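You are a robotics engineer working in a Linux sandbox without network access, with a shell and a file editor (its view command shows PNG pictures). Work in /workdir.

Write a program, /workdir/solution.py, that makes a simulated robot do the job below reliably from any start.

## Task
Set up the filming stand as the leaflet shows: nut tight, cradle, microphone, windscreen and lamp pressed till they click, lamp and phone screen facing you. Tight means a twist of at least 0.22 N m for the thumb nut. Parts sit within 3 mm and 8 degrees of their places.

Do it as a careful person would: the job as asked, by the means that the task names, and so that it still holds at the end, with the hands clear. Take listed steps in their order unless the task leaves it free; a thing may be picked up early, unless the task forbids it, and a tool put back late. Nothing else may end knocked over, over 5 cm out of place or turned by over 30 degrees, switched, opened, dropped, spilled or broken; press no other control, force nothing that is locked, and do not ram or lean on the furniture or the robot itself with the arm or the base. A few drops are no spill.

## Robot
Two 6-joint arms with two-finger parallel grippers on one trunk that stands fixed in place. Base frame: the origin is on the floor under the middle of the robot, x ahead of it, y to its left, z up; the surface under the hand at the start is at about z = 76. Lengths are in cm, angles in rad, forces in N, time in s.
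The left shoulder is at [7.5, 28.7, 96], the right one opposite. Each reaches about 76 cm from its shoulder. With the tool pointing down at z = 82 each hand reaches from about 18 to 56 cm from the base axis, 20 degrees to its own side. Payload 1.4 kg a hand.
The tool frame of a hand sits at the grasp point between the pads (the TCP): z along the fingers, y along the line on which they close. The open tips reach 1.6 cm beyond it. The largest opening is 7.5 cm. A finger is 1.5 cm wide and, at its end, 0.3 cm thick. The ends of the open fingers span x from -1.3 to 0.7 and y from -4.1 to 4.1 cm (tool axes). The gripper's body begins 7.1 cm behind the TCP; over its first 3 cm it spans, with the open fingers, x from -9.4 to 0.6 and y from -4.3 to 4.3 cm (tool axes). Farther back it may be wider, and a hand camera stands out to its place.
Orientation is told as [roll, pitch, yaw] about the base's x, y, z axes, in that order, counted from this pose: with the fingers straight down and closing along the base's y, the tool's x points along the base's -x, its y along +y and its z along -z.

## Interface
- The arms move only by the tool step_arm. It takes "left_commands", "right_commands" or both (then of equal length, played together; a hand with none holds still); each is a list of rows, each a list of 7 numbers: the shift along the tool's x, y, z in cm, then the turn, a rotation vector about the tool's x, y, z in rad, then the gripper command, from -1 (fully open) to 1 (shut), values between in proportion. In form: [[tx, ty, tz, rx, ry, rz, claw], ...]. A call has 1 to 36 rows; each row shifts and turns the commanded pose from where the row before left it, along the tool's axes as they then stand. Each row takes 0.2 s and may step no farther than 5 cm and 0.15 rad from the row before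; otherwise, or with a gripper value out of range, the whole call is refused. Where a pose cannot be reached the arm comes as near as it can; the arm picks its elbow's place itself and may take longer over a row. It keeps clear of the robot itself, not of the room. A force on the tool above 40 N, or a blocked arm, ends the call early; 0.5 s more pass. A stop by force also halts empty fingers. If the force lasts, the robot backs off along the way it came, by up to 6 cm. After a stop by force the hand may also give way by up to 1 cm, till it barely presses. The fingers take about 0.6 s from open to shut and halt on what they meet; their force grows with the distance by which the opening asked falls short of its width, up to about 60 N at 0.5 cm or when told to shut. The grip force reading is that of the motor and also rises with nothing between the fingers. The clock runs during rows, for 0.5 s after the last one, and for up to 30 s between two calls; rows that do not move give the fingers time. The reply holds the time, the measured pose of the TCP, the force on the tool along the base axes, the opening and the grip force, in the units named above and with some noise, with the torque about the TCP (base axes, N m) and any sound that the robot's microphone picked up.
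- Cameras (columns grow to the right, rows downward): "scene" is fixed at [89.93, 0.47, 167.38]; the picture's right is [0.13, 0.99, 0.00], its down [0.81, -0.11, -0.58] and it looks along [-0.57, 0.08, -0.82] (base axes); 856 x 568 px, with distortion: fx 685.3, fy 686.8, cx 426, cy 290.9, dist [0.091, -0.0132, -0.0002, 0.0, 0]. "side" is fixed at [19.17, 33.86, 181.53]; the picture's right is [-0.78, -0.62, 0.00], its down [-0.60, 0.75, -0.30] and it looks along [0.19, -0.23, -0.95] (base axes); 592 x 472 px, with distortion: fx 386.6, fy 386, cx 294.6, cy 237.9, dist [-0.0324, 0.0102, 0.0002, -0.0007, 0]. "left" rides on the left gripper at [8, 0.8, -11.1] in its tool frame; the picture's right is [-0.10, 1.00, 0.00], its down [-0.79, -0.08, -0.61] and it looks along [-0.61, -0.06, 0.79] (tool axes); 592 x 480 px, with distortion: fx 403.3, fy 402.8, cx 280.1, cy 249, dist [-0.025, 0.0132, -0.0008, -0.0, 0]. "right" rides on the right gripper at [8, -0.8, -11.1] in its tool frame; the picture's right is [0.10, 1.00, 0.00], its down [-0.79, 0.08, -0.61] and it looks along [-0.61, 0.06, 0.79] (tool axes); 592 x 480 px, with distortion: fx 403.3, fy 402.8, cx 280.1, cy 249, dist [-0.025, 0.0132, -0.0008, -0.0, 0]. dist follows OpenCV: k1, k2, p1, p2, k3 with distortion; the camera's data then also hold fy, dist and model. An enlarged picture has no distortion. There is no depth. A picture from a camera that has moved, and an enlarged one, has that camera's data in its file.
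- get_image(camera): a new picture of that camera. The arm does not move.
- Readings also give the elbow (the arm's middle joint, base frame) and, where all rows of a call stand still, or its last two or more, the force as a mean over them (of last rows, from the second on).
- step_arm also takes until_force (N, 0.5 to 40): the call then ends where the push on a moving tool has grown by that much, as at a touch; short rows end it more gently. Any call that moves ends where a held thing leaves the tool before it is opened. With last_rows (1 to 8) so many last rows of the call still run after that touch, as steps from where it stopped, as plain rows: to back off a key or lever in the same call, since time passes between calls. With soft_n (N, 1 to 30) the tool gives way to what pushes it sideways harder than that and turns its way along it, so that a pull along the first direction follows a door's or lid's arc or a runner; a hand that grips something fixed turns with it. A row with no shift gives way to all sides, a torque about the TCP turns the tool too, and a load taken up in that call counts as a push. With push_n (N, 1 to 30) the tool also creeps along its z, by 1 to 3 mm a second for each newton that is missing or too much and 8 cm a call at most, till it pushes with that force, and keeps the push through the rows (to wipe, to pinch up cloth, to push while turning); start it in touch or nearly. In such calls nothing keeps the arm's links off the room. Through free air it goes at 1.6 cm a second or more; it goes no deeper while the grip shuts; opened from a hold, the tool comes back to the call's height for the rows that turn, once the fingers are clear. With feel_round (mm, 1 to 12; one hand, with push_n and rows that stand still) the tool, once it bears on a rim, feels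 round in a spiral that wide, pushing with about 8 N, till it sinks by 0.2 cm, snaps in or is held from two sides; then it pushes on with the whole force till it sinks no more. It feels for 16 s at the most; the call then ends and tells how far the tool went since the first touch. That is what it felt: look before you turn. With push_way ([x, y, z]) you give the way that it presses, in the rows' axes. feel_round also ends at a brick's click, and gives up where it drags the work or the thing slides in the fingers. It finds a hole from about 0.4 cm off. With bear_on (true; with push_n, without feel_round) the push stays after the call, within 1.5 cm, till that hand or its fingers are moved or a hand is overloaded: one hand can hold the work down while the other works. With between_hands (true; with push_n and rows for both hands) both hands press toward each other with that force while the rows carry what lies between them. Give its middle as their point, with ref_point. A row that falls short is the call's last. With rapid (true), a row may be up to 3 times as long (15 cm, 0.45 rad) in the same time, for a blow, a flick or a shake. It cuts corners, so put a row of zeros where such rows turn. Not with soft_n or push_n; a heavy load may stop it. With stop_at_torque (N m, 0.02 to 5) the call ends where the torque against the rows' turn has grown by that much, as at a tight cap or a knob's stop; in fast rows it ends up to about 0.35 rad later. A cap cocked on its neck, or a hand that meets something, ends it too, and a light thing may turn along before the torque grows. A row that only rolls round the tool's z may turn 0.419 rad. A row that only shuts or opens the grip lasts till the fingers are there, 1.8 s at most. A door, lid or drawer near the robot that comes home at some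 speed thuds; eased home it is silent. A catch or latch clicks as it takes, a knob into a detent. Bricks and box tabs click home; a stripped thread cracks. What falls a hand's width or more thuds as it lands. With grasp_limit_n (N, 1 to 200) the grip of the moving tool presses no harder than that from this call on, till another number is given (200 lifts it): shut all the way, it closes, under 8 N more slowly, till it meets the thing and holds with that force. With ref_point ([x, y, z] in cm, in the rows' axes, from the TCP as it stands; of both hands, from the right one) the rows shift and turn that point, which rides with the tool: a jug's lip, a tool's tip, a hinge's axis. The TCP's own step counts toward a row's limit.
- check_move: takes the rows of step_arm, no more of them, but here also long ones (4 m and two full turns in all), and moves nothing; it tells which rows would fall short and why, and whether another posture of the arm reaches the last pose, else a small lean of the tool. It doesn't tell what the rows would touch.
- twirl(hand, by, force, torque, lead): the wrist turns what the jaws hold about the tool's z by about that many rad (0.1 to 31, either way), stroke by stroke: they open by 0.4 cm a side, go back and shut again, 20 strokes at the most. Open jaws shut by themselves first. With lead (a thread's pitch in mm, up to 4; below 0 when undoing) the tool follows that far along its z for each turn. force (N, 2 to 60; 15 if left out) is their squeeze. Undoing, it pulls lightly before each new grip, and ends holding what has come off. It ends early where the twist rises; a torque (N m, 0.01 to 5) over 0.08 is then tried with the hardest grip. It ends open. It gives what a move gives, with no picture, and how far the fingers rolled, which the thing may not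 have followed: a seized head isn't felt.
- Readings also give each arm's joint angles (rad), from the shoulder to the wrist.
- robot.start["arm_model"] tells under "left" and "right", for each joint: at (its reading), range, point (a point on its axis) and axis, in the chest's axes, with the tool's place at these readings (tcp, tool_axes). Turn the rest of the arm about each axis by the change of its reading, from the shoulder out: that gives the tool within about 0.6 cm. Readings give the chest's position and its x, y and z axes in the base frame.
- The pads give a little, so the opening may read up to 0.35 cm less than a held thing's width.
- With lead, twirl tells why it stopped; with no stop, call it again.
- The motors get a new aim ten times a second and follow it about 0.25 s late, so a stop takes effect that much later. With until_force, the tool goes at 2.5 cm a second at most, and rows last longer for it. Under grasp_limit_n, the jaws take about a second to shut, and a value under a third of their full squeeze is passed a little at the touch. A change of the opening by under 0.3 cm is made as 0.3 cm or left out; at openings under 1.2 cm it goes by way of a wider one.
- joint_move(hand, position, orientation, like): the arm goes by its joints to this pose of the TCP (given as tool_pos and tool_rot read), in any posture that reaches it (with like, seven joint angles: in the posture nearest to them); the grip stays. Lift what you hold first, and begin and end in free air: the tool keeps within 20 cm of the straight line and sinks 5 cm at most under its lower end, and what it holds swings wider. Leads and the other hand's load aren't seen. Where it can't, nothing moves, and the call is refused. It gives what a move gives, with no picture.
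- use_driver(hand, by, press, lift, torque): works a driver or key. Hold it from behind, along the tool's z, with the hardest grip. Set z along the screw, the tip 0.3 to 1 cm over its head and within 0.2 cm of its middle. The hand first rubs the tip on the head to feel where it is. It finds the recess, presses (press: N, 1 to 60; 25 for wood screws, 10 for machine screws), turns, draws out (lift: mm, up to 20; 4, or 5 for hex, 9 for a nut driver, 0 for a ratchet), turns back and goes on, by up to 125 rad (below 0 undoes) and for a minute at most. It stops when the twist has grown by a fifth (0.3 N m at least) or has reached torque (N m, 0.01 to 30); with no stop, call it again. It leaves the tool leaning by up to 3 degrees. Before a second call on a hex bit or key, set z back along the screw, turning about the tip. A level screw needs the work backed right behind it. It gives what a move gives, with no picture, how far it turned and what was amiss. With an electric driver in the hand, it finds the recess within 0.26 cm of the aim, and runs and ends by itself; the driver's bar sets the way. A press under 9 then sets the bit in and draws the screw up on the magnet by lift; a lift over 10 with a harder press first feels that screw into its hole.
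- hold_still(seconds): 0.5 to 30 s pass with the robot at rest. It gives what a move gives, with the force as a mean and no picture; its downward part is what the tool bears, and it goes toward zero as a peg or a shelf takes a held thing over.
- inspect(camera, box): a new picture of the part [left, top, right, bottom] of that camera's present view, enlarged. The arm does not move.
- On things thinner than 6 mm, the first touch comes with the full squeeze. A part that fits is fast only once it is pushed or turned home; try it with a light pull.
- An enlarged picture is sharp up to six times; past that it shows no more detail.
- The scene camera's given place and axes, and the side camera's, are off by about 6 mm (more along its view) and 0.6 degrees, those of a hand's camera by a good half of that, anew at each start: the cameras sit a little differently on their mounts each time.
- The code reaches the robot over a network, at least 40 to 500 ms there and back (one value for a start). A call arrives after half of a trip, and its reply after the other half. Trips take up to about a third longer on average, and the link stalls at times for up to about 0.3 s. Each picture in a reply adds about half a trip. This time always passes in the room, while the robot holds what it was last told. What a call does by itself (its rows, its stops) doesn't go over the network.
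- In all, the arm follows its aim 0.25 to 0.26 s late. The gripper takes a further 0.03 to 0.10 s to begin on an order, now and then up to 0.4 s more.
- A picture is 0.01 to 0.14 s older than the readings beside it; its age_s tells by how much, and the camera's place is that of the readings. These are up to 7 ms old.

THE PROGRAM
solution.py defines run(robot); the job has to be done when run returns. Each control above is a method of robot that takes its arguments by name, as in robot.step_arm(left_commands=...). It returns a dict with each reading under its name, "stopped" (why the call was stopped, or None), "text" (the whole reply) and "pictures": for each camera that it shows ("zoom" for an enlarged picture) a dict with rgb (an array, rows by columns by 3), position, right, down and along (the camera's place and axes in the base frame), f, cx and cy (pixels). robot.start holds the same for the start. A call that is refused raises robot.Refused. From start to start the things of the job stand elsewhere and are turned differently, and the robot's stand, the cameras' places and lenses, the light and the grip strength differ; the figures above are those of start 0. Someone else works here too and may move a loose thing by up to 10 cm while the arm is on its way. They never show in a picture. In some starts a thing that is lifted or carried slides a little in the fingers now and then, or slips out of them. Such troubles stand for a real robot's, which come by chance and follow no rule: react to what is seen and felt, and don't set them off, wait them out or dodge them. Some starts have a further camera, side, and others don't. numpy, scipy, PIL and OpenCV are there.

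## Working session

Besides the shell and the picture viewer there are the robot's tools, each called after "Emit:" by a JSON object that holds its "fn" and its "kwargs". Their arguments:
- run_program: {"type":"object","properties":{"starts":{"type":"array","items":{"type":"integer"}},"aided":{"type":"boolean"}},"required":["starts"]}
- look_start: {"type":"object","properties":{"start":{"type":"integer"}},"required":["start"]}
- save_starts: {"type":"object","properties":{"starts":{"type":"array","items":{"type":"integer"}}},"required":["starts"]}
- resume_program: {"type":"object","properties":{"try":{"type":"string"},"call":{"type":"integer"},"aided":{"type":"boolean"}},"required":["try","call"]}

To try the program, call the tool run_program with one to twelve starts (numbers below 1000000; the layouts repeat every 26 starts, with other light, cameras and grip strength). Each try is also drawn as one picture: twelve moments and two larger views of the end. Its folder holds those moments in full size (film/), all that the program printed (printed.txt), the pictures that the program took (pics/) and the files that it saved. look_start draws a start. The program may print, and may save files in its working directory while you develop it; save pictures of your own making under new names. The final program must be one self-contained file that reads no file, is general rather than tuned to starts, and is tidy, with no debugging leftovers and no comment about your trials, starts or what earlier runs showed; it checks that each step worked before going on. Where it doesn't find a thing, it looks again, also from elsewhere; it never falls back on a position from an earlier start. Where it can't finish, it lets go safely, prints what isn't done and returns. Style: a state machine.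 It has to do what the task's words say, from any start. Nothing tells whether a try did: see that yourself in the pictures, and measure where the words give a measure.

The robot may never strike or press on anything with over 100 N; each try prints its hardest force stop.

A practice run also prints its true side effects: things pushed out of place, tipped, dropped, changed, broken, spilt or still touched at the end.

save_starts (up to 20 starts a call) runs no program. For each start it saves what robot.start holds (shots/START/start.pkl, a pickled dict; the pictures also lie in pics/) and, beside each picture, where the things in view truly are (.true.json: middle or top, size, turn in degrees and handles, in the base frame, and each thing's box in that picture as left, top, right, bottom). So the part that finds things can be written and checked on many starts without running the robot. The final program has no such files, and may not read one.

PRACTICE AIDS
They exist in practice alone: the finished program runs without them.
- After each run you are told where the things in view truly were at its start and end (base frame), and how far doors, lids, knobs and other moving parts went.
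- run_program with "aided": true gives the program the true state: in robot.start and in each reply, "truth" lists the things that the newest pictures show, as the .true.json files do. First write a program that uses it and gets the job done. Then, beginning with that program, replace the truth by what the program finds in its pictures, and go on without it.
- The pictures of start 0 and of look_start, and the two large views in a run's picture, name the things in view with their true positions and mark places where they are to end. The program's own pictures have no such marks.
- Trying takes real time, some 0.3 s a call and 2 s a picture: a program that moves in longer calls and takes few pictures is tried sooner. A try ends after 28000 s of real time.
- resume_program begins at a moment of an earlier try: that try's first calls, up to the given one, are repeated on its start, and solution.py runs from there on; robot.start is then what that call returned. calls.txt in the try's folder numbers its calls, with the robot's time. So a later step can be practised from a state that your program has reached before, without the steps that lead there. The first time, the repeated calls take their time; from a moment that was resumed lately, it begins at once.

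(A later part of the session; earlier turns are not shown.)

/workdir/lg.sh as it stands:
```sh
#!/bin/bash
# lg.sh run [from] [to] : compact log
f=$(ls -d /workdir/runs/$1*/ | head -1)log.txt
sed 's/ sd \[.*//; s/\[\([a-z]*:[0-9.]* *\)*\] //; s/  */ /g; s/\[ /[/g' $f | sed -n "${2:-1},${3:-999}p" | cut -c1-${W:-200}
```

```bash
cd /workdir && for s in 4 6; do echo "--- $s"; W=150 ./lg.sh 029_start$s 1 2000| awk '/== .* phone plan/{f=1} /== .* lamp plan/{f=0} f' | grep -v "plan clock\|settle\|togrip" | sed 's/ real .*//' | head -58; done
```

```text
--- 4
 route R7.2[-0.6 0. 7.6] [53. -23.9 84.1] h89 l50 > [53.6 -4.8 91.7] h-1 l50 cost 3.1
== 420 phone pick clock 814
 435 grip right 0.0 40 -> 7.13 32.9
 438 see phone 0.74 inhand 
 route R7.2[-0.8 -0. 7.7] [52.9 -23.5 86.7] h91 l50 > [53.5 -4.8 91.8] h0 l55 cost 2.3
== 438 phone seat clock 847
 442 see phone 0.74 inhand [-1.2 0.3 0.7]mm [-0. -0.2 -0.7] toseat [-14.2 -8.6 45.9]mm [-1.5 1.6 -0.3]
 448 see phone 0.77 inhand [0. 0.1 0.1]mm [0.1 -0.1 -0. ] toseat [-11.4 -3.7 21.1]mm [-1. 1.4 0.2]
 451 push rows 7 F [-1.8 -0.4 0.3] M [-0.04 0.23 0.05] w 7.13 off [-8.2 -5.1 1.9]
 452 push rows 4 F [-2.8 -1.3 1.8] M [-0.03 0.24 0.09] w 7.13 off [-5.6 -4.5 1.1]
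 453 push rows 20 F [-4. -2.5 1.1] M [0.03 0.12 0.03] w 7.13 off [-3.8 -3.8 0.8]
 454 push rows 20 F [-2.8 -2.3 0.3] M [0.09 -0.01 0.05] w 7.13 off [-4.2 -3.3 -6.2]
 455 push rows 2 F [-1.2 0.3 2.8] M [-0.02 0.24 0.13] w 7.13 off [-1.5 -0.9 -5.2]
 456 see phone 0.72 inhand [-2.4 -0.4 -1. ]mm [0. 1.7 0.1] toseat [-8.9 -1.4 -2.3]mm [-0.6 2.1 0.5]
 460 see phone 0.72 inhand [-2.7 -0.2 0.1]mm [-0.1 2. -0. ] toseat [-9.2 -1. -2.3]mm [-0.4 3.1 0.2]
 463 push rows 2 F [-6.8 -3.9 0.4] M [-0.02 0.3 0.1 ] w 7.13 off [-1.5 -3. -2.7]
 464 see phone 0.73 inhand [-3.3 -0.2 0.1]mm [-0.1 2.3 -0. ] toseat [-8.9 -0.5 -2.7]mm [-0.3 3.2 0.2]
 468 see phone 0.73 inhand [-4.1 -0.2 0.4]mm [-0.2 2.9 -0.2] toseat [-9.3 -0.4 -3. ]mm [-0.5 3.1 -0.3]
 471 push rows 2 F [-7.3 -1.7 0.9] M [-0.04 0.38 0.05] w 7.13 off [-2.2 -1.7 -3. ]
 472 see phone 0.64 inhand [-1.1 0.9 -0. ]mm [0.5 1.1 -0.4] toseat [-6.3 0.7 -4. ]mm [0.5 1.8 -0.5]
 476 see phone 0.65 inhand [-3.8 -0.4 -1.5]mm [-0.3 3.2 1.9] toseat [-7. 0.3 -5.5]mm [0.1 3.5 1.8]
 479 push rows 2 F [-4.3 -1.2 -2.4] M [-0.04 0.26 0.04] w 7.13 off [-1.4 -0.3 -2.3]
 480 see phone 0.67 inhand [-1.5 0.2 0.5]mm [0.2 0.8 0.1] toseat [-11.3 2.1 -2.6]mm [-0.5 1.8 0.6]
 !! SETBACK it does not go into its place
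== 480 phone recover clock 909
 481 grip right 0.0 40 -> 7.13 32.6
 route R7.2[-0.6 -0. 7.7] [54.6 -4.4 98.1] h-0 l71 > [53.8 -4.8 91.7] h-1 l68 cost 3.8
== 482 phone seat clock 914
 485 see phone 0.55 inhand [0.1 -0.3 0.8]mm [-0.5 0.9 -1.4] toseat [13.4 3.7 71.5]mm [1.5 -0.5 -0.8]
 491 see phone 0.70 inhand [-2.9 0.7 0.7]mm [0.5 0.8 -0.2] toseat [2.6 3.9 37.5]mm [1.5 -0.3 -0.2]
 494 push rows 7 F [-0.4 -0.1 0.4] M [-0.06 0.06 0.01] w 7.13 off [8.4 5.9 29.6]
 495 push rows 20 F [0.6 -0.6 0.7] M [0.05 -0.06 -0.03] w 7.13 off [0.4 -0.5 28.5]
 496 push rows 20 F [-1.9 -1.1 1.9] M [0.07 0. 0.01] w 7.13 off [-0.9 -0.1 26.8]
 497 push rows 2 F [-2.3 -1.3 -1.4] M [0.06 0. 0. ] w 7.13 off [1.4 -2.1 28.9]
 500 see phone 0.81 inhand [-2.7 -1. -0.1]mm [-0.4 1.1 0.5] toseat [-7.9 -1.5 28.2]mm [-0.4 0.9 -1.2]
 506 see phone 0.74 inhand [-0.1 -0. 0.1]mm [-0. 0.1 -0.2] toseat [0.5 -4.1 29.1]mm [-0.3 0.2 -1.2]
 509 push rows 7 F [-0.4 -1.3 0.3] M [-0.05 0.11 0.02] w 7.13 off [4.3 2.6 26.8]
 510 push rows 20 F [0.5 -1. -2.2] M [0.12 -0.16 0.02] w 7.13 off [-2.6 -0.6 17.6]
 511 push rows 7 F [-0.5 0.3 -0.3] M [-0.04 0.06 0. ] w 7.13 off [0.7 0.6 5.8]
 512 push rows 4 F [-2.5 -1.9 -0.7] M [-0.02 -0.05 -0.01] w 7.13 off [1.4 -1.9 2.6]
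 513 push rows 20 F [-1.4 -1.2 0.5] M [0.08 -0.07 0.07] w 7.13 off [-0.4 0.9 1.6]
 514 push rows 20 F [-0.3 -1.6 2.3] M [0.07 -0.03 0.06] w 7.13 off [-0.7 0.2 0.2]
 515 push rows 2 F [-2.2 -2. -0.1] M [0.01 -0.05 0.02] w 7.13 off [2.2 -2. 2.1]
 516 see phone 0.77 inhand [-0. 0. 0.1]mm [-0. 0. -0.2] toseat [2.1 0.8 1.3]mm [0.3 -0.7 -0.4]
 520 see phone 0.78 inhand [-0. 0. 0.]mm [-0. 0. -0.1] toseat [1.4 1.3 5.4]mm [0.5 -0.5 -0.4]
 523 push rows 3 F [-0.7 0.8 0.9] M [-0.07 0.11 -0.02] w 7.13 off [2.8 0.4 1.7]
 524 push rows 20 F [-1. -1.4 0.4] M [0.09 -0.04 0.03] w 7.13 off [-0. 1.4 0.6]
 525 push rows 2 F [-0.2 0.3 -1.9] M [0.06 -0.04 -0.03] w 7.13 off [1.8 -1. 2.8]
 526 see phone 0.79 inhand [-0. 0. -0.]mm [0. -0. -0.1] toseat [1.6 0.3 2.6]mm [0.3 -0.5 -0.2]
 530 see phone 0.80 inhand [0. 0. -0.1]mm [0. -0. -0.1] toseat [1.5 -0. 4.3]mm [0.4 -0.3 -0.3]
 533 push rows 4 F [-0.1 0.3 -0.9] M [-0.03 0.03 -0.05] w 7.13 off [1.3 3.2 0.1]
 534 see phone 0.77 inhand [0.1 0. 0. ]mm [-0. -0. -0.1] toseat [2.3 1.4 1.1]mm [0.5 -0.9 0.2]
 !! SETBACK it does not go into its place
== 534 phone recover clock 994
 535 grip right 0.0 40 -> 7.13 33.1
 route R7.2[-0.4 -0. 7.5] [54.3 -4.9 95.4] h3 l71 > [54.5 -4.9 91.6] h3 l71 cost 5.3
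== 536 phone seat clock 999
 539 see phone 0.75 inhand [-0.4 -0.1 -0.1]mm [0. 0.2 0.5] toseat [-1.4 -1.6 55.6]mm [-0.1 0.5 -0.6]
--- 6
 route R0.8[-0. 0.4 12.5] [49.2 -37.4 89. ] h-0 l9 > [29.6 -9.9 96.4] h39 l60 ^ L7.2[-0.7 0. 7.1] [33.7 -6.9 94.4] h-105 l36 > [49.9 -18.9 91.1] h1 l8
== 388 phone pick clock 835
 402 grip right 0.0 40 -> 0.79 34.8
 405 see phone 0.59 inhand 
 route R0.8[-0.1 0.6 12.8] [48.8 -37.3 91.2] h-4 l9 > [29.5 -10.1 96.7] h40 l59 ^ L7.2[-0.7 0. 7.1] [33.7 -6.9 94.4] h-105 l36 > [49.9 -18.9 91.1] h2 
== 405 phone hand_over clock 869
 411 see phone 0.64 inhand [5.5 -3. 4.6]mm [-1.8 -1.2 4.7]
 413 see phone 0.77 inhand [-0.1 0.9 0.1]mm [0.4 0.1 0.1]
 416 see phone 0.37 inhand [0.5 -1.7 0. ]mm [-0.7 -0.2 -0.1]
 420 grip left 0.0 40 -> 0.0 28.2
 !! SETBACK the fingers missed it
== 420 phone recover clock 910
 421 grip right 0.0 40 -> 0.79 34.6
 route R0.8[-0.4 0.6 12.3] [28.4 -12.6 96.3] h39 l53 > [36. -3.9 100.9] h36 l63 ^ L0.8[-0. 1.8 2.6] [41.5 3.4 97.3] h-46 l85 > [37. -6.5 100.1] h-74 l
== 424 phone hand_over clock 917
 431 see phone 0.58 inhand [-0.5 2.2 -0.8]mm [0.4 0.6 6.3]
 route R0.8[-0.4 0.5 12.4] [35.8 -4. 99.9] h36 l61 > [36. -4. 100.9] h35 l63 ^ L0.8[-0. 1.8 2.6] [41.5 3.4 97.3] h-46 l85 > [37. -6.5 100.1] h-74 l63 
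== 432 phone hand_over clock 946
 438 see phone 0.50 inhand [0.6 -1.2 0.2]mm [-0.1 0.2 2.6]
 441 see phone 0.68 inhand [-0. -0.1 -0. ]mm [-0. 0.1 0. ]
 444 see phone 0.53 inhand [-0. -0.2 -0.1]mm [-0.1 0.1 0.2]
 446 grip left 0.0 40 -> 0.97 31.3
 450 see phone 0.64 inhand [0.1 27.1 100.8]mm [79.9 -10.7 -11.6]
 route L0.8[0. 1.9 2.5] [41.2 2.9 97. ] h-47 l87 > [37. -6.3 100.1] h-74 l63 ^ R7.2[-0.7 0. 12.5] [40. -11.9 108. ] h32 l62 > [49.9 -18.8 96.6] h1 l69
== 450 phone hand_over clock 980
 456 see phone 0.79 inhand [0.7 2. -0.8]mm [-0.2 0.1 1.2]
 458 see phone 0.82 inhand [0.1 0.3 -0. ]mm [0.1 -0.1 -0.1]
 460 see phone 0.85 inhand [0.1 0.2 0. ]mm [0.1 -0.1 -0.2]
 462 grip right 0.0 40 -> 7.13 34.7
 466 see phone 0.88 inhand [-1.4 -31.3 -90.4]mm [-15.6 -15.3 -90.6]
 route R7.2[-0.6 -0. 12.6] [40. -11.2 105.5] h35 l63 > [50. -18.8 96.6] h2 l69 cost 2.9
== 466 phone seat clock 1014
 470 see phone 0.69 inhand [-0.9 0.6 -0.2]mm [0.3 -0.1 -0.7] toseat [-14.1 2. 44.4]mm [-0.3 2.3 -0.4]
 476 see phone 0.65 inhand [0.3 0.1 -0. ]mm [0.1 -0.1 0.3] toseat [-1.2 -0.3 28.2]mm [0.6 -0.2 0.3]
 479 push rows 7 F [0.7 0.7 0.7] M [0.06 0. -0.04] w 7.13 off [0.5 1.3 13.9]
 480 push rows 6 F [0.6 0. 0.2] M [0.02 0. -0.01] w 7.13 off [1.1 1.4 2.2]
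 481 push rows 20 F [-0.6 0.2 0.1] M [0.05 -0.08 0.01] w 7.13 off [0.4 0.9 1.7]
 482 push rows 20 F [-0.8 -0.5 3. ] M [0.03 -0.07 0.07] w 7.13 off [-0.5 1. 0.9]
 483 push rows 2 F [0. 0.1 0. ] M [0.11 0.01 -0.03] w 7.13 off [0.6 0.7 2.1]
 484 see phone 0.79 inhand [0.9 0.2 0. ]mm [0.1 -0.4 -0. ] toseat [1.5 0.9 2.1]mm [0.4 -0.4 0. ]
 488 see phone 0.78 inhand [0.2 0. 0. ]mm [0. -0.1 -0.1] toseat [0.8 1. 3.2]mm [0.3 -0.4 0.3]
 491 push rows 3 F [-2.8 -0.8 0. ] M [0.01 0.06 0.04] w 7.13 off [1.1 1.6 2.3]
 492 push rows 20 F [-2.4 -0.7 -0.3] M [0.03 0.01 0.03] w 7.13 off [-0.5 1.1 2.1]
 493 push rows 20 F [-1. -0.8 1.3] M [0.09 -0.12 0. ] w 7.13 off [-1.9 1.1 1.2]
 494 push rows 2 F [-0.2 -0.6 1.5] M [0.02 0.19 0.01] w 7.13 off [1.1 -0.5 2.5]
 495 see phone 0.79 inhand [1.3 -0. 0.1]mm [-0. -0.5 0.1] toseat [2.3 -0.5 2.6]mm [0.2 -0.8 0. ]
 499 see phone 0.77 inhand [0.1 0. 0. ]mm [0. -0. -0.] toseat [0.9 -0.4 4.8]mm [0.5 -0.7 0.2]
 502 push rows 3 F [-1.4 1. 0.6] M [0.07 0.05 0.01] w 7.13 off [1.5 1. 2.7]
 503 push rows 20 F [-0.9 -0.9 -0.6] M [0.07 -0.15 -0.03] w 7.13 off [-1.8 1. 2.4]
 504 push rows 20 F [-2.4 -1.1 2. ] M [0.13 -0.03 -0.01] w 7.13 off [-2. 0.9 1.4]
 505 push rows 2 F [0.1 0.8 0.7] M [0.08 0.15 0.01] w 7.13 off [0.6 -1.7 2.5]
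 506 see phone 0.81 inhand [0.7 0. 0.1]mm [-0. -0.3 0.1] toseat [1.4 -1.7 2.6]mm [0.1 -0.5 -0.2]
 509 see phone 0.80 inhand [0.1 -0.1 0.1]mm [-0. 0. 0.1] toseat [0.3 -0.1 6.3]mm [0.5 -0.5 0.2]
 510 push rows 4 F [-0.3 -0.4 1. ] M [0.05 0.12 0.01] w 7.13 off [0.7 1. 2.6]
 511 push rows 20 F [-0.5 -1.1 0.1] M [0.08 -0.07 0.05] w 7.13 off [-1.5 0.7 2.5]
 512 push rows 20 F [-1.2 -1.2 2.6] M [0.09 -0.07 -0.01] w 7.13 off [-1.8 0.7 1.4]
 513 push rows 2 F [-1. 0.1 2.3] M [0.02 0.2 0.01] w 7.13 off [-0.6 0.6 2.8]
 514 see phone 0.82 inhand [0.8 -0.1 0.1]mm [-0.1 -0.2 0.2] toseat [0.2 0.5 2.9]mm [-0. -0.3 0.5]
```

```bash
cd /workdir && for s in 0 2 4 6 7; do echo "--- $s"; W=150 ./lg.sh 029_start$s 1 2000| awk '/== .* (phone|lamp) seat/{f=1; n=0} /== .* (release|recover)/{f=0} f&&n++<7' | grep -v "push" | sed 's/ real .*//; s/inhand.*toseat/ts/' | head -22; done | cut -c1-110
```

```text
--- 0
== 440 phone seat clock 909
 444 see phone 0.73 ts [-6.6 -0.1 50. ]mm [-0.5 1.9 0.4]
 447 settle False in 3 err [-1.3 -0.1 -2. ] 0.3deg margin 0.78
 450 see phone 0.76 ts [-2.2 -0.7 27.7]mm [-0. 0.1 0.3]
 452 settle False in 2 err [-1.8 -1.5 -1.6] 0.2deg margin 0.78
== 474 lamp seat clock 976
 477 see lamp 0.44 ts [-12. 2.8 37.3]mm [0.5 4.5 -4. ]
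 480 settle False in 3 err [-9.3 7.9 -11.7] 2.9deg margin 0.78
 483 see lamp 0.48 ts [-10.5 14.5 12. ]mm [4.4 2.7 0.3]
 485 settle False in 2 err [-9.4 12.2 -12.5] 3.7deg margin 0.77
 489 see lamp 0.48 ts [-13. 13.3 -1. ]mm [2.9 3.2 1. ]
== 541 lamp seat clock 1099
 544 see lamp 0.48 ts [1.2 -5.5 54.7]mm [-0.8 -0.8 -0.4]
 547 settle False in 3 err [-3.9 -4.4 -1.7] 2.2deg margin 0.72
 550 see lamp 0.49 ts [-4.6 -6. 23.1]mm [0.3 0.1 -2.1]
 552 settle False in 2 err [3.1 0.6 3.3] 0.7deg margin 0.73
== 606 lamp seat clock 1205
 609 see lamp 0.48 ts [-1.5 -5.5 52.5]mm [0. -0.3 -2. ]
 612 settle False in 3 err [-1.7 2.5 -3.1] 0.9deg margin 0.74
 615 see lamp 0.48 ts [-1.1 2.1 21.7]mm [0.4 0.4 0.3]
 617 settle False in 2 err [-4.1 -1.7 -2.4] 0.7deg margin 0.73
== 671 lamp seat clock 1311
--- 2
== 421 phone seat clock 766
 425 see phone 0.74 ts [-9.5 -2.9 44.9]mm [-0.5 2.3 0.8]
 428 settle False in 3 err [-0.4 -0.6 -0.9] 0.9deg margin 0.48
 431 see phone 0.61 ts [-1.4 -0.8 28.4]mm [-0.4 -0. 0.8]
 433 settle False in 2 err [3.2 2.2 2.7] 1.1deg margin 0.48
== 484 lamp seat clock 858
 488 see lamp 0.60 ts [-11.8 5.9 39.9]mm [2.4 2.9 -0.3]
 491 settle False in 3 err [-10.3 3.9 -11.9] 2.7deg margin 0.82
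 494 see lamp 0.62 ts [-14.2 9.8 10.4]mm [4. 3.4 -0.6]
 496 settle False in 2 err [-11.1 9.7 -13.7] 3.5deg margin 0.79
 500 see lamp 0.61 ts [-16. -1.9 3.8]mm [-0.2 4.7 -1.4]
== 554 lamp seat clock 951
 558 see lamp 0.58 ts [-3.4 7.2 39.4]mm [0.9 1.1 -1.7]
 561 settle False in 3 err [-2.6 0.7 -2.6] 0.7deg margin 0.45
 563 see lamp 0.59 ts [0. -0.9 19.7]mm [-0.4 -1.1 -0.2]
 565 settle False in 2 err [0. -0.9 -3.7] 1.1deg margin 0.45
== 603 lamp seat clock 1018
 606 see lamp 0.68 ts [-10.2 -5.1 42.5]mm [-1.7 2.3 -0.3]
 609 settle False in 3 err [-4.9 -2.5 0.3] 0.7deg margin 0.33
 611 see lamp 0.59 ts [-5.6 -2.1 22.7]mm [-0.3 1. 0.6]
 613 settle False in 2 err [-1.3 0. -0.3] 0.8deg margin 0.37
== 643 lamp seat clock 1072
--- 4
== 438 phone seat clock 847
 442 see phone 0.74 ts [-14.2 -8.6 45.9]mm [-1.5 1.6 -0.3]
 445 settle False in 3 err [-8.7 -4.6 -7.4] 1.9deg margin 0.81
 448 see phone 0.77 ts [-11.4 -3.7 21.1]mm [-1. 1.4 0.2]
 450 settle False in 2 err [-8.2 -4.4 -6.4] 1.9deg margin 0.79
== 482 phone seat clock 914
 485 see phone 0.55 ts [13.4 3.7 71.5]mm [1.5 -0.5 -0.8]
 488 settle False in 3 err [4.7 3.3 6.8] 1.7deg margin 0.75
 491 see phone 0.70 ts [2.6 3.9 37.5]mm [1.5 -0.3 -0.2]
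 493 settle False in 2 err [1.9 -1.6 -0.1] 0.7deg margin 0.75
== 536 phone seat clock 999
 539 see phone 0.75 ts [-1.4 -1.6 55.6]mm [-0.1 0.5 -0.6]
 542 settle False in 3 err [1.1 0.8 0.6] 0.4deg margin 0.81
 545 see phone 0.71 ts [-0.1 0.2 29.5]mm [-0.2 0.3 0.5]
 545 settle True in 0 err [-0.1 0.1 -0.4] 0.6deg margin 0.81
== 580 lamp seat clock 1066
 >> 581 stopped in row 16 (left hand): the held thing left the tool; the commanded pose is now the measured on
 !! SETBACK stopped in row 16 (left hand): the held thing left the tool; the commanded pose is now the measure
--- 6
== 466 phone seat clock 1014
 470 see phone 0.69 ts [-14.1 2. 44.4]mm [-0.3 2.3 -0.4]
 473 settle True in 3 err [0.2 0. -0.9] 0.6deg margin 0.83
 476 see phone 0.65 ts [-1.2 -0.3 28.2]mm [0.6 -0.2 0.3]
 478 settle False in 2 err [-1. -0.3 -1.7] 0.9deg margin 0.83
== 516 phone seat clock 1108
 519 see phone 0.67 ts [-5.3 -0.8 51.4]mm [-0.8 1.4 -1.5]
 522 settle True in 3 err [0. 0.3 -1.4] 0.7deg margin 0.85
 525 see phone 0.62 ts [-2. 1.5 27.8]mm [0.6 0. 0.7]
 527 settle True in 2 err [0.4 -0.3 0. ] 0.6deg margin 0.85
== 563 phone seat clock 1191
 566 see phone 0.68 ts [-2.4 0.6 54.1]mm [-0.2 0. -0.7]
 569 settle True in 3 err [-0.3 0.1 -0.4] 0.5deg margin 0.89
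 572 see phone 0.62 ts [-1.9 -0.2 29. ]mm [0.2 0.5 0.3]
 573 settle True in 1 err [0.6 -0.2 0.2] 0.6deg margin 0.89
== 616 phone seat clock 1286
 619 see phone 0.70 ts [-2.2 -1.2 53.2]mm [-0.4 0.1 -1.2]
 621 settle True in 2 err [0.1 -0.1 -1.7] 0.2deg margin 0.89
 624 see phone 0.63 ts [-1.5 0.7 27.8]mm [-0.2 -0. 0.3]
 626 settle True in 2 err [-0.1 -0.5 -0.1] 0.5deg margin 0.89
== 668 phone seat clock 1380
 671 see phone 0.71 ts [-4.1 -1.8 53.1]mm [-0.4 0.4 -1.2]
--- 7
== 460 phone seat clock 852
 464 see phone 0.71 ts [-4.2 -0.9 51.1]mm [-1.5 1.3 0.4]
 467 settle False in 3 err [-0.2 -0.8 -0.4] 0.3deg margin 0.88
 470 see phone 0.70 ts [-2.3 1.3 27.9]mm [0. -0.2 1.4]
 472 settle False in 2 err [0.4 -2.4 -2.5] 0.7deg margin 0.86
== 497 lamp seat clock 917
 >> 498 stopped in row 14 (left hand): the held thing left the tool; the commanded pose is now the measured on
 !! SETBACK stopped in row 14 (left hand): the held thing left the tool; the commanded pose is now the measure
```

```bash
cd /workdir && for s in 11; do echo "--- $s"; W=200 ./lg.sh 029_start$s 1 2000| awk '/== .* cradle plan/{f=1} /== .* microphone plan/{f=0} f' | grep -v "plan clock\|settle\|push rows" | sed 's/ real .*//' | head -78 | cut -c1-185; done; for s in 0 6; do echo "--- $s"; W=230 ./lg.sh 029_start$s 1 2000| grep -B7 -A6 "no free way"  | sed 's/ real .*//' | grep -v "settle\|plan clock"; done
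```

```text
--- 11
 route L3.2[-1.2 2.4 1.6] [34.1 -14.2 78.6] h-78 l24 > [43.4 36.2 78.4] h60 l24 _ L3.2[-1.1 -3.2 1.6] [46.2 41.1 78.3] h-160 l0 > [57.5 -12.5 85. ] h-2 l89 cost 10.5
== 276 cradle pick clock 520
 280 see cradle 0.72 v37 togrip [-1.4 2.8 -72.3]mm [-1. 0.7 -0.1]
 283 see cradle 0.78 v45 togrip [-0.5 -0.4 -28.2]mm [-0.2 -0. -0.2]
 285 see cradle 0.74 v49 togrip [1. 3.4 -0.7]mm [0.1 0.3 -0.5]
 288 grip left 0.0 45 -> 3.14 42.7
 291 see cradle 0.75 v74 inhand 
 route L3.2[-1.2 2.4 1.6] [33.8 -14.1 80.8] h-81 l23 > [43.4 36.2 78.4] h59 l24 _ L3.2[-1.1 -3.2 1.6] [46.2 41.1 78.3] h-159 l0 > [57.5 -12.5 85. ] h-2 l89 cost 10.1
== 291 cradle set_down clock 542
 >> 292 stopped in row 8 (left hand): the held thing left the tool; the commanded pose is now the measured one
 !! SETBACK stopped in row 8 (left hand): the held thing left the tool; the commanded pose is now the measured one
== 292 cradle recover clock 548
 293 grip left 0.0 45 -> 0.06 0.0
== 293 cradle search clock 549
 find [0.61 0.61 0.68 0.62] cra 0.48 [39.5 -8.3]
 route R3.2[-1.2 -1.4 1.6] [37.4 -7.8 78.5] h118 l24 > [41. 3.5 78.5] h60 l24 _ L3.2[-1.1 -3.2 1.6] [41.9 5.1 78.4] h-159 l0 > [57.5 -12.5 85. ] h-2 l89 cost 10.7
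== 298 cradle pick clock 556
 302 see cradle 0.46 v15 togrip [-0. -24.1 -64.8]mm [-10.7 0.3 5.9]
 route R3.5[-1.8 -1. 0.9] [37.7 -7.9 79.5] h126 l23 > [41.4 2.8 79.1] h92 l28 _ L3.2[-1.1 -3.2 1.6] [41.9 5.1 78.4] h-160 l0 > [57.5 -12.5 85. ] h-2 l89 cost 16.8
== 303 cradle pick clock 573
 307 see cradle 0.75 TURNED v115 togrip [-15.7 59.9 -40.8]mm [66.7 -62.4 153.3]
 !! SETBACK it lies the other way round
== 307 cradle recover clock 578
 route R3.5[-1.8 1. 2.3] [37.5 -8.3 79.8] h104 l25 > [41.3 2.8 79.1] h92 l28 _ L3.2[-1.1 -3.2 1.6] [38.6 -0.5 78.4] h-160 l0 > [57.5 -12.5 85. ] h-2 l89 cost 18.8
== 307 cradle pick clock 578
 311 see cradle 0.76 v225 togrip [-7.9 -1. -67.9]mm [-1.1 -0.1 0.4]
 313 see cradle 0.70 v225 togrip [2.3 -0.2 -24.6]mm [0.2 0.1 -0.3]
 315 see cradle 0.73 v225 togrip [1.7 0.9 -1.5]mm [0.6 0.5 -0.3]
 318 grip right 0.0 45 -> 3.0 44.4
 321 see cradle 0.85 v225 inhand 
 route R3.5[-1.9 1.2 1.9] [37.6 -8.3 82.6] h103 l25 > [41.2 3.2 79.1] h93 l29 _ L3.2[-1.1 -3.2 1.6] [38.6 -0.5 78.4] h-161 l0 > [57.5 -12.5 85. ] h-2 l89 cost 18.2
== 321 cradle set_down clock 597
 323 see cradle 0.78 v225 inhand [-0.1 -0.3 0.1]mm [-0.2 0.1 -0.1]
 329 see cradle 0.72 v225 togrip [-4.7 10.9 -63.6]mm [0.3 -0.2 -0.2]
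 route L3.2[-1.1 -3.2 1.6] [38.8 -0.5 78.4] h-173 l1 > [57.4 -12.5 85. ] h-2 l89 cost 5.2
== 329 cradle pick clock 612
 334 see cradle 0.66 v225 togrip [1.6 0.6 -66.6]mm [-0.3 0.9 -0.5]
 337 see cradle 0.55 v225 togrip [-1.3 0.4 -22.9]mm [-0.4 -0.4 0. ]
 339 see cradle 0.47 v225 togrip [-0.9 -0.4 -1.5]mm [-0.2 -0.1 0. ]
 342 grip left 0.0 45 -> 3.14 44.1
 345 see cradle 0.74 v225 inhand 
 route L3.2[-1. -3.3 1.6] [38.7 -0.1 80.9] h126 l1 > [57.5 -12.6 85. ] h-1 l89 cost 4.4
== 345 cradle seat clock 642
 >> 346 stopped in row 10 (left hand): the held thing left the tool; the commanded pose is now the measured one
 !! SETBACK stopped in row 10 (left hand): the held thing left the tool; the commanded pose is now the measured one
== 346 cradle recover clock 646
 347 grip left 0.0 45 -> 0.0 42.6
== 347 cradle search clock 648
 find [0.62 0.6 0.66 0.62] cra 0.35 [49.4 -14.6]
 route R3.2[-1.2 1.4 1.6] [51.5 -14.8 78.4] h45 l24 > [40.9 3.5 78.5] h60 l24 _ L3.2[-1.1 -3.2 1.6] [38.6 -0.5 78.4] h-164 l0 > [57.5 -12.5 85. ] h-2 l89 cost 14.2
== 353 cradle pick clock 657
 357 see cradle 0.49 TURNED v5 togrip [-20.5 -13. -66.1]mm [-76.5 -13. -145.5]
 !! SETBACK it lies the other way round
== 357 cradle recover clock 670
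 route R3.2[-1. 2.7 1.6] [49.5 -18.3 79.2] h72 l39 > [42.9 -0. 78.3] h60 l44 _ L3.2[-1.1 -3.2 1.6] [45.9 5.1 78.4] h-165 l0 > [57.5 -12.5 85. ] h-2 l89 cost 14.4
== 357 cradle pick clock 670
 361 see cradle 0.57 TURNED v7 togrip [-112. -2.6 21.4]mm [-126. -4.2 -128.3]
 !! SETBACK it lies the other way round
== 361 cradle recover clock 678
 route R3.2[-1.2 -2.4 1.6] [49.8 -18.1 79.4] h94 l21 > [39. 0.2 78.5] h60 l24 _ L3.2[-1.1 -3.2 1.6] [38.6 -0.5 78.4] h-164 l0 > [57.5 -12.5 85. ] h-2 l89 cost 17.4
== 363 cradle pick clock 684
 367 see cradle 0.59 v23 togrip [-10. 4.5 -64.8]mm [0.5 -0.1 -0.4]
 370 see cradle 0.81 v33 togrip [2.2 -1.7 -26.4]mm [-0. -0. 0.4]
 373 see cradle 0.77 v36 togrip [0.7 -0.7 0.3]mm [0. 0.4 0.2]
 374 grip right 0.0 45 -> 3.12 44.4
 377 see cradle 0.69 v49 inhand 
 route R3.2[-1.1 -2.5 1.6] [49.7 -18.1 82.3] h96 l20 > [39. 0.2 78.4] h59 l23 _ L3.2[-1.1 -3.2 1.6] [38.6 -0.5 78.4] h-167 l0 > [57.5 -12.5 85. ] h-2 l89 cost 17.4
== 377 cradle set_down clock 703
 379 see cradle 0.81 v49 inhand [-0. -0.3 -0. ]mm [-0.1 -0.4 -0.1]
 385 see cradle 0.73 v55 togrip [1.6 3.1 -68.9]mm [-0.5 1.4 0.5]
 route L3.2[-1.1 -3.2 1.6] [38.1 -1. 78.4] h-175 l1 > [57.5 -12.5 84.9] h-2 l89 cost 6.8
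== 385 cradle pick clock 719
 390 see cradle 0.11 v44 togrip [0.9 -2.7 -59.6]mm [0.7 1.4 -0.5]
 393 see cradle 0.15 v42 togrip [0.1 0.4 -60.3]mm [1.7 0.8 -0.5]
 !! SETBACK it does not show where it was
== 393 cradle recover clock 736
== 393 cradle search clock 736
 find [0.54 0.58 0.67 0.62] cra 0.68 [44.6 4.3]
--- 0
 286 see cradle 0.78 v112 togrip [-0.9 0.3 -0.4]mm [0. -0. 0.]
 287 grip right 0.0 45 -> 3.11 38.7
 290 see cradle 0.64 v128 inhand toseat [-39.9 -50.8 -34.2]mm [-60.6 74.7 60.6]
 route R3.2[-1.3 2.4 1.6] [45.5 -7. 81.3] h-10 l23 > [35. 5.7 78.6] h60 l24 _ L3.2[-1.1 -3.2 1.6] [37.8 10.6 78.4] h-154 l0 > [50.4 -7. 85. ] h2 l90 cost 9.6
== 290 cradle set_down clock 610
 !! SETBACK the right arm has no free way
== 290 cradle recover clock 610
 291 grip right 0.0 45 -> 3.11 38.9
 route R3.2[-1.3 2.4 1.6] [45.4 -7.1 84.3] h-10 l23 > [35. 5.7 78.6] h60 l24 _ L3.2[-1.1 -3.2 1.6] [37.8 10.6 78.4] h-154 l0 > [50.4 -7. 85. ] h2 l90 cost 13.1
== 292 cradle set_down clock 623
 294 see cradle 0.73 v128 inhand [-0.6 0.9 -0. ]mm [0. 0.2 0.3]
--- 6
 223 see cradle 0.63 v52 togrip [1.1 -0.4 0.5]mm [0.4 -0.7 -0.3]
 224 grip right 0.0 45 -> 3.11 39.4
 227 see cradle 0.76 v121 inhand toseat [14.7 -49.9 -37.1]mm [6.2 90.2 -6.1]
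 route R3.2[-1. -1.6 1.6] [53.4 -25.5 80.9] h-101 l12 > [32.8 -7.3 78.5] h-0 l12 _ L3.2[-1.2 -3.4 1.6] [34.6 -7.3 78.7] h0 l12 > [49.3 -22.2 85.3] h-11 l90 cost 15.6
== 227 cradle set_down clock 481
 !! SETBACK the right arm has no free way
== 227 cradle recover clock 481
 228 grip right 0.0 45 -> 3.11 39.3
 route R3.2[-1. -1.6 1.6] [53.4 -25.5 83.9] h-100 l13 > [36. -5.9 78.5] h61 l12 _ L3.2[-1.2 -3.4 1.6] [36.9 -4.3 78.7] h61 l12 > [49.3 -22.2 85.3] h-11 l90 cost 17.9
== 229 cradle set_down clock 510
 232 see cradle 0.63 v131 inhand [-0.2 0.2 -0.2]mm [-0. -0.5 0.5]
```

```bash
cd /workdir && wc -l src/*.py && ls && cat ed.py && cat mk.sh build.sh lg.sh
```

```text
   165 src/arm.py
   108 src/belief.py
    94 src/grasp.py
    46 src/hand.py
    20 src/head.py
   389 src/job.py
   145 src/kin.py
    82 src/parts.py
   252 src/plan.py
   148 src/shape.py
   253 src/vision.py
   246 src/world.py
  1948 total
__pycache__
armdata.pkl
build.sh
cad.json
cad0.py
cadfit.py
camfix.pkl
dev.py
ed.py
exp.py
finger.npy
lg.sh
mk.sh
mont.py
old
par.sh
pics
refit.py
runs
shots
solution.py
src
src_bak5
start0
t1.py
t10.py
t11.py
t12.py
t13.py
t2.py
t3.py
t4.py
t5.py
t6.py
t7.py
t8.py
t9.py
tools.py
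v
def sub(f, a, b, n=1):
    f='/workdir/'+f; s=open(f).read(); assert s.count(a)>=1, (f,a); assert n==0 or s.count(a)==n, (f,a,s.count(a)); open(f,'w').write(s.replace(a,b))
def redef(f, name, text):
    """replace a def (method or function) by new text"""
    import re
    f='/workdir/'+f; L=open(f).read().split('\n')
    idx=[i for i,l in enumerate(L) if re.match(r'\s*(def|class) '+name+r'\b',l) and (len(l)-len(l.lstrip()))==(len(text)-len(text.lstrip(' ')))]
    assert len(idx)==1,(name,idx); i=idx[0]; ind=len(L[i])-len(L[i].lstrip()); j=i+1
    while j<len(L) and (not L[j].strip() or len(L[j])-len(L[j].lstrip())>ind): j+=1
    while not L[j-1].strip(): j-=1
    open(f,'w').write('\n'.join(L[:i]+text.rstrip('\n').split('\n')+L[j:]))
#!/bin/bash
# mk.sh "python cfg statements" [extra files]
cd /workdir; echo "$1" > v/cfg.py; shift; ./build.sh dev.py v/cfg.py "$@"
#!/bin/bash
# build.sh [extra files] -> solution.py
cd /workdir; F=""; for f in head kin shape parts hand grasp belief vision arm world plan job; do [ -f src/$f.py ] && F="$F src/$f.py"; done; cat $F "$@" > solution.py; python3 -m py_compile solution.py
#!/bin/bash
# lg.sh run [from] [to] : compact log
f=$(ls -d /workdir/runs/$1*/ | head -1)log.txt
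sed 's/ sd \[.*//; s/\[\([a-z]*:[0-9.]* *\)*\] //; s/  */ /g; s/\[ /[/g' $f | sed -n "${2:-1},${3:-999}p" | cut -c1-${W:-200}
```

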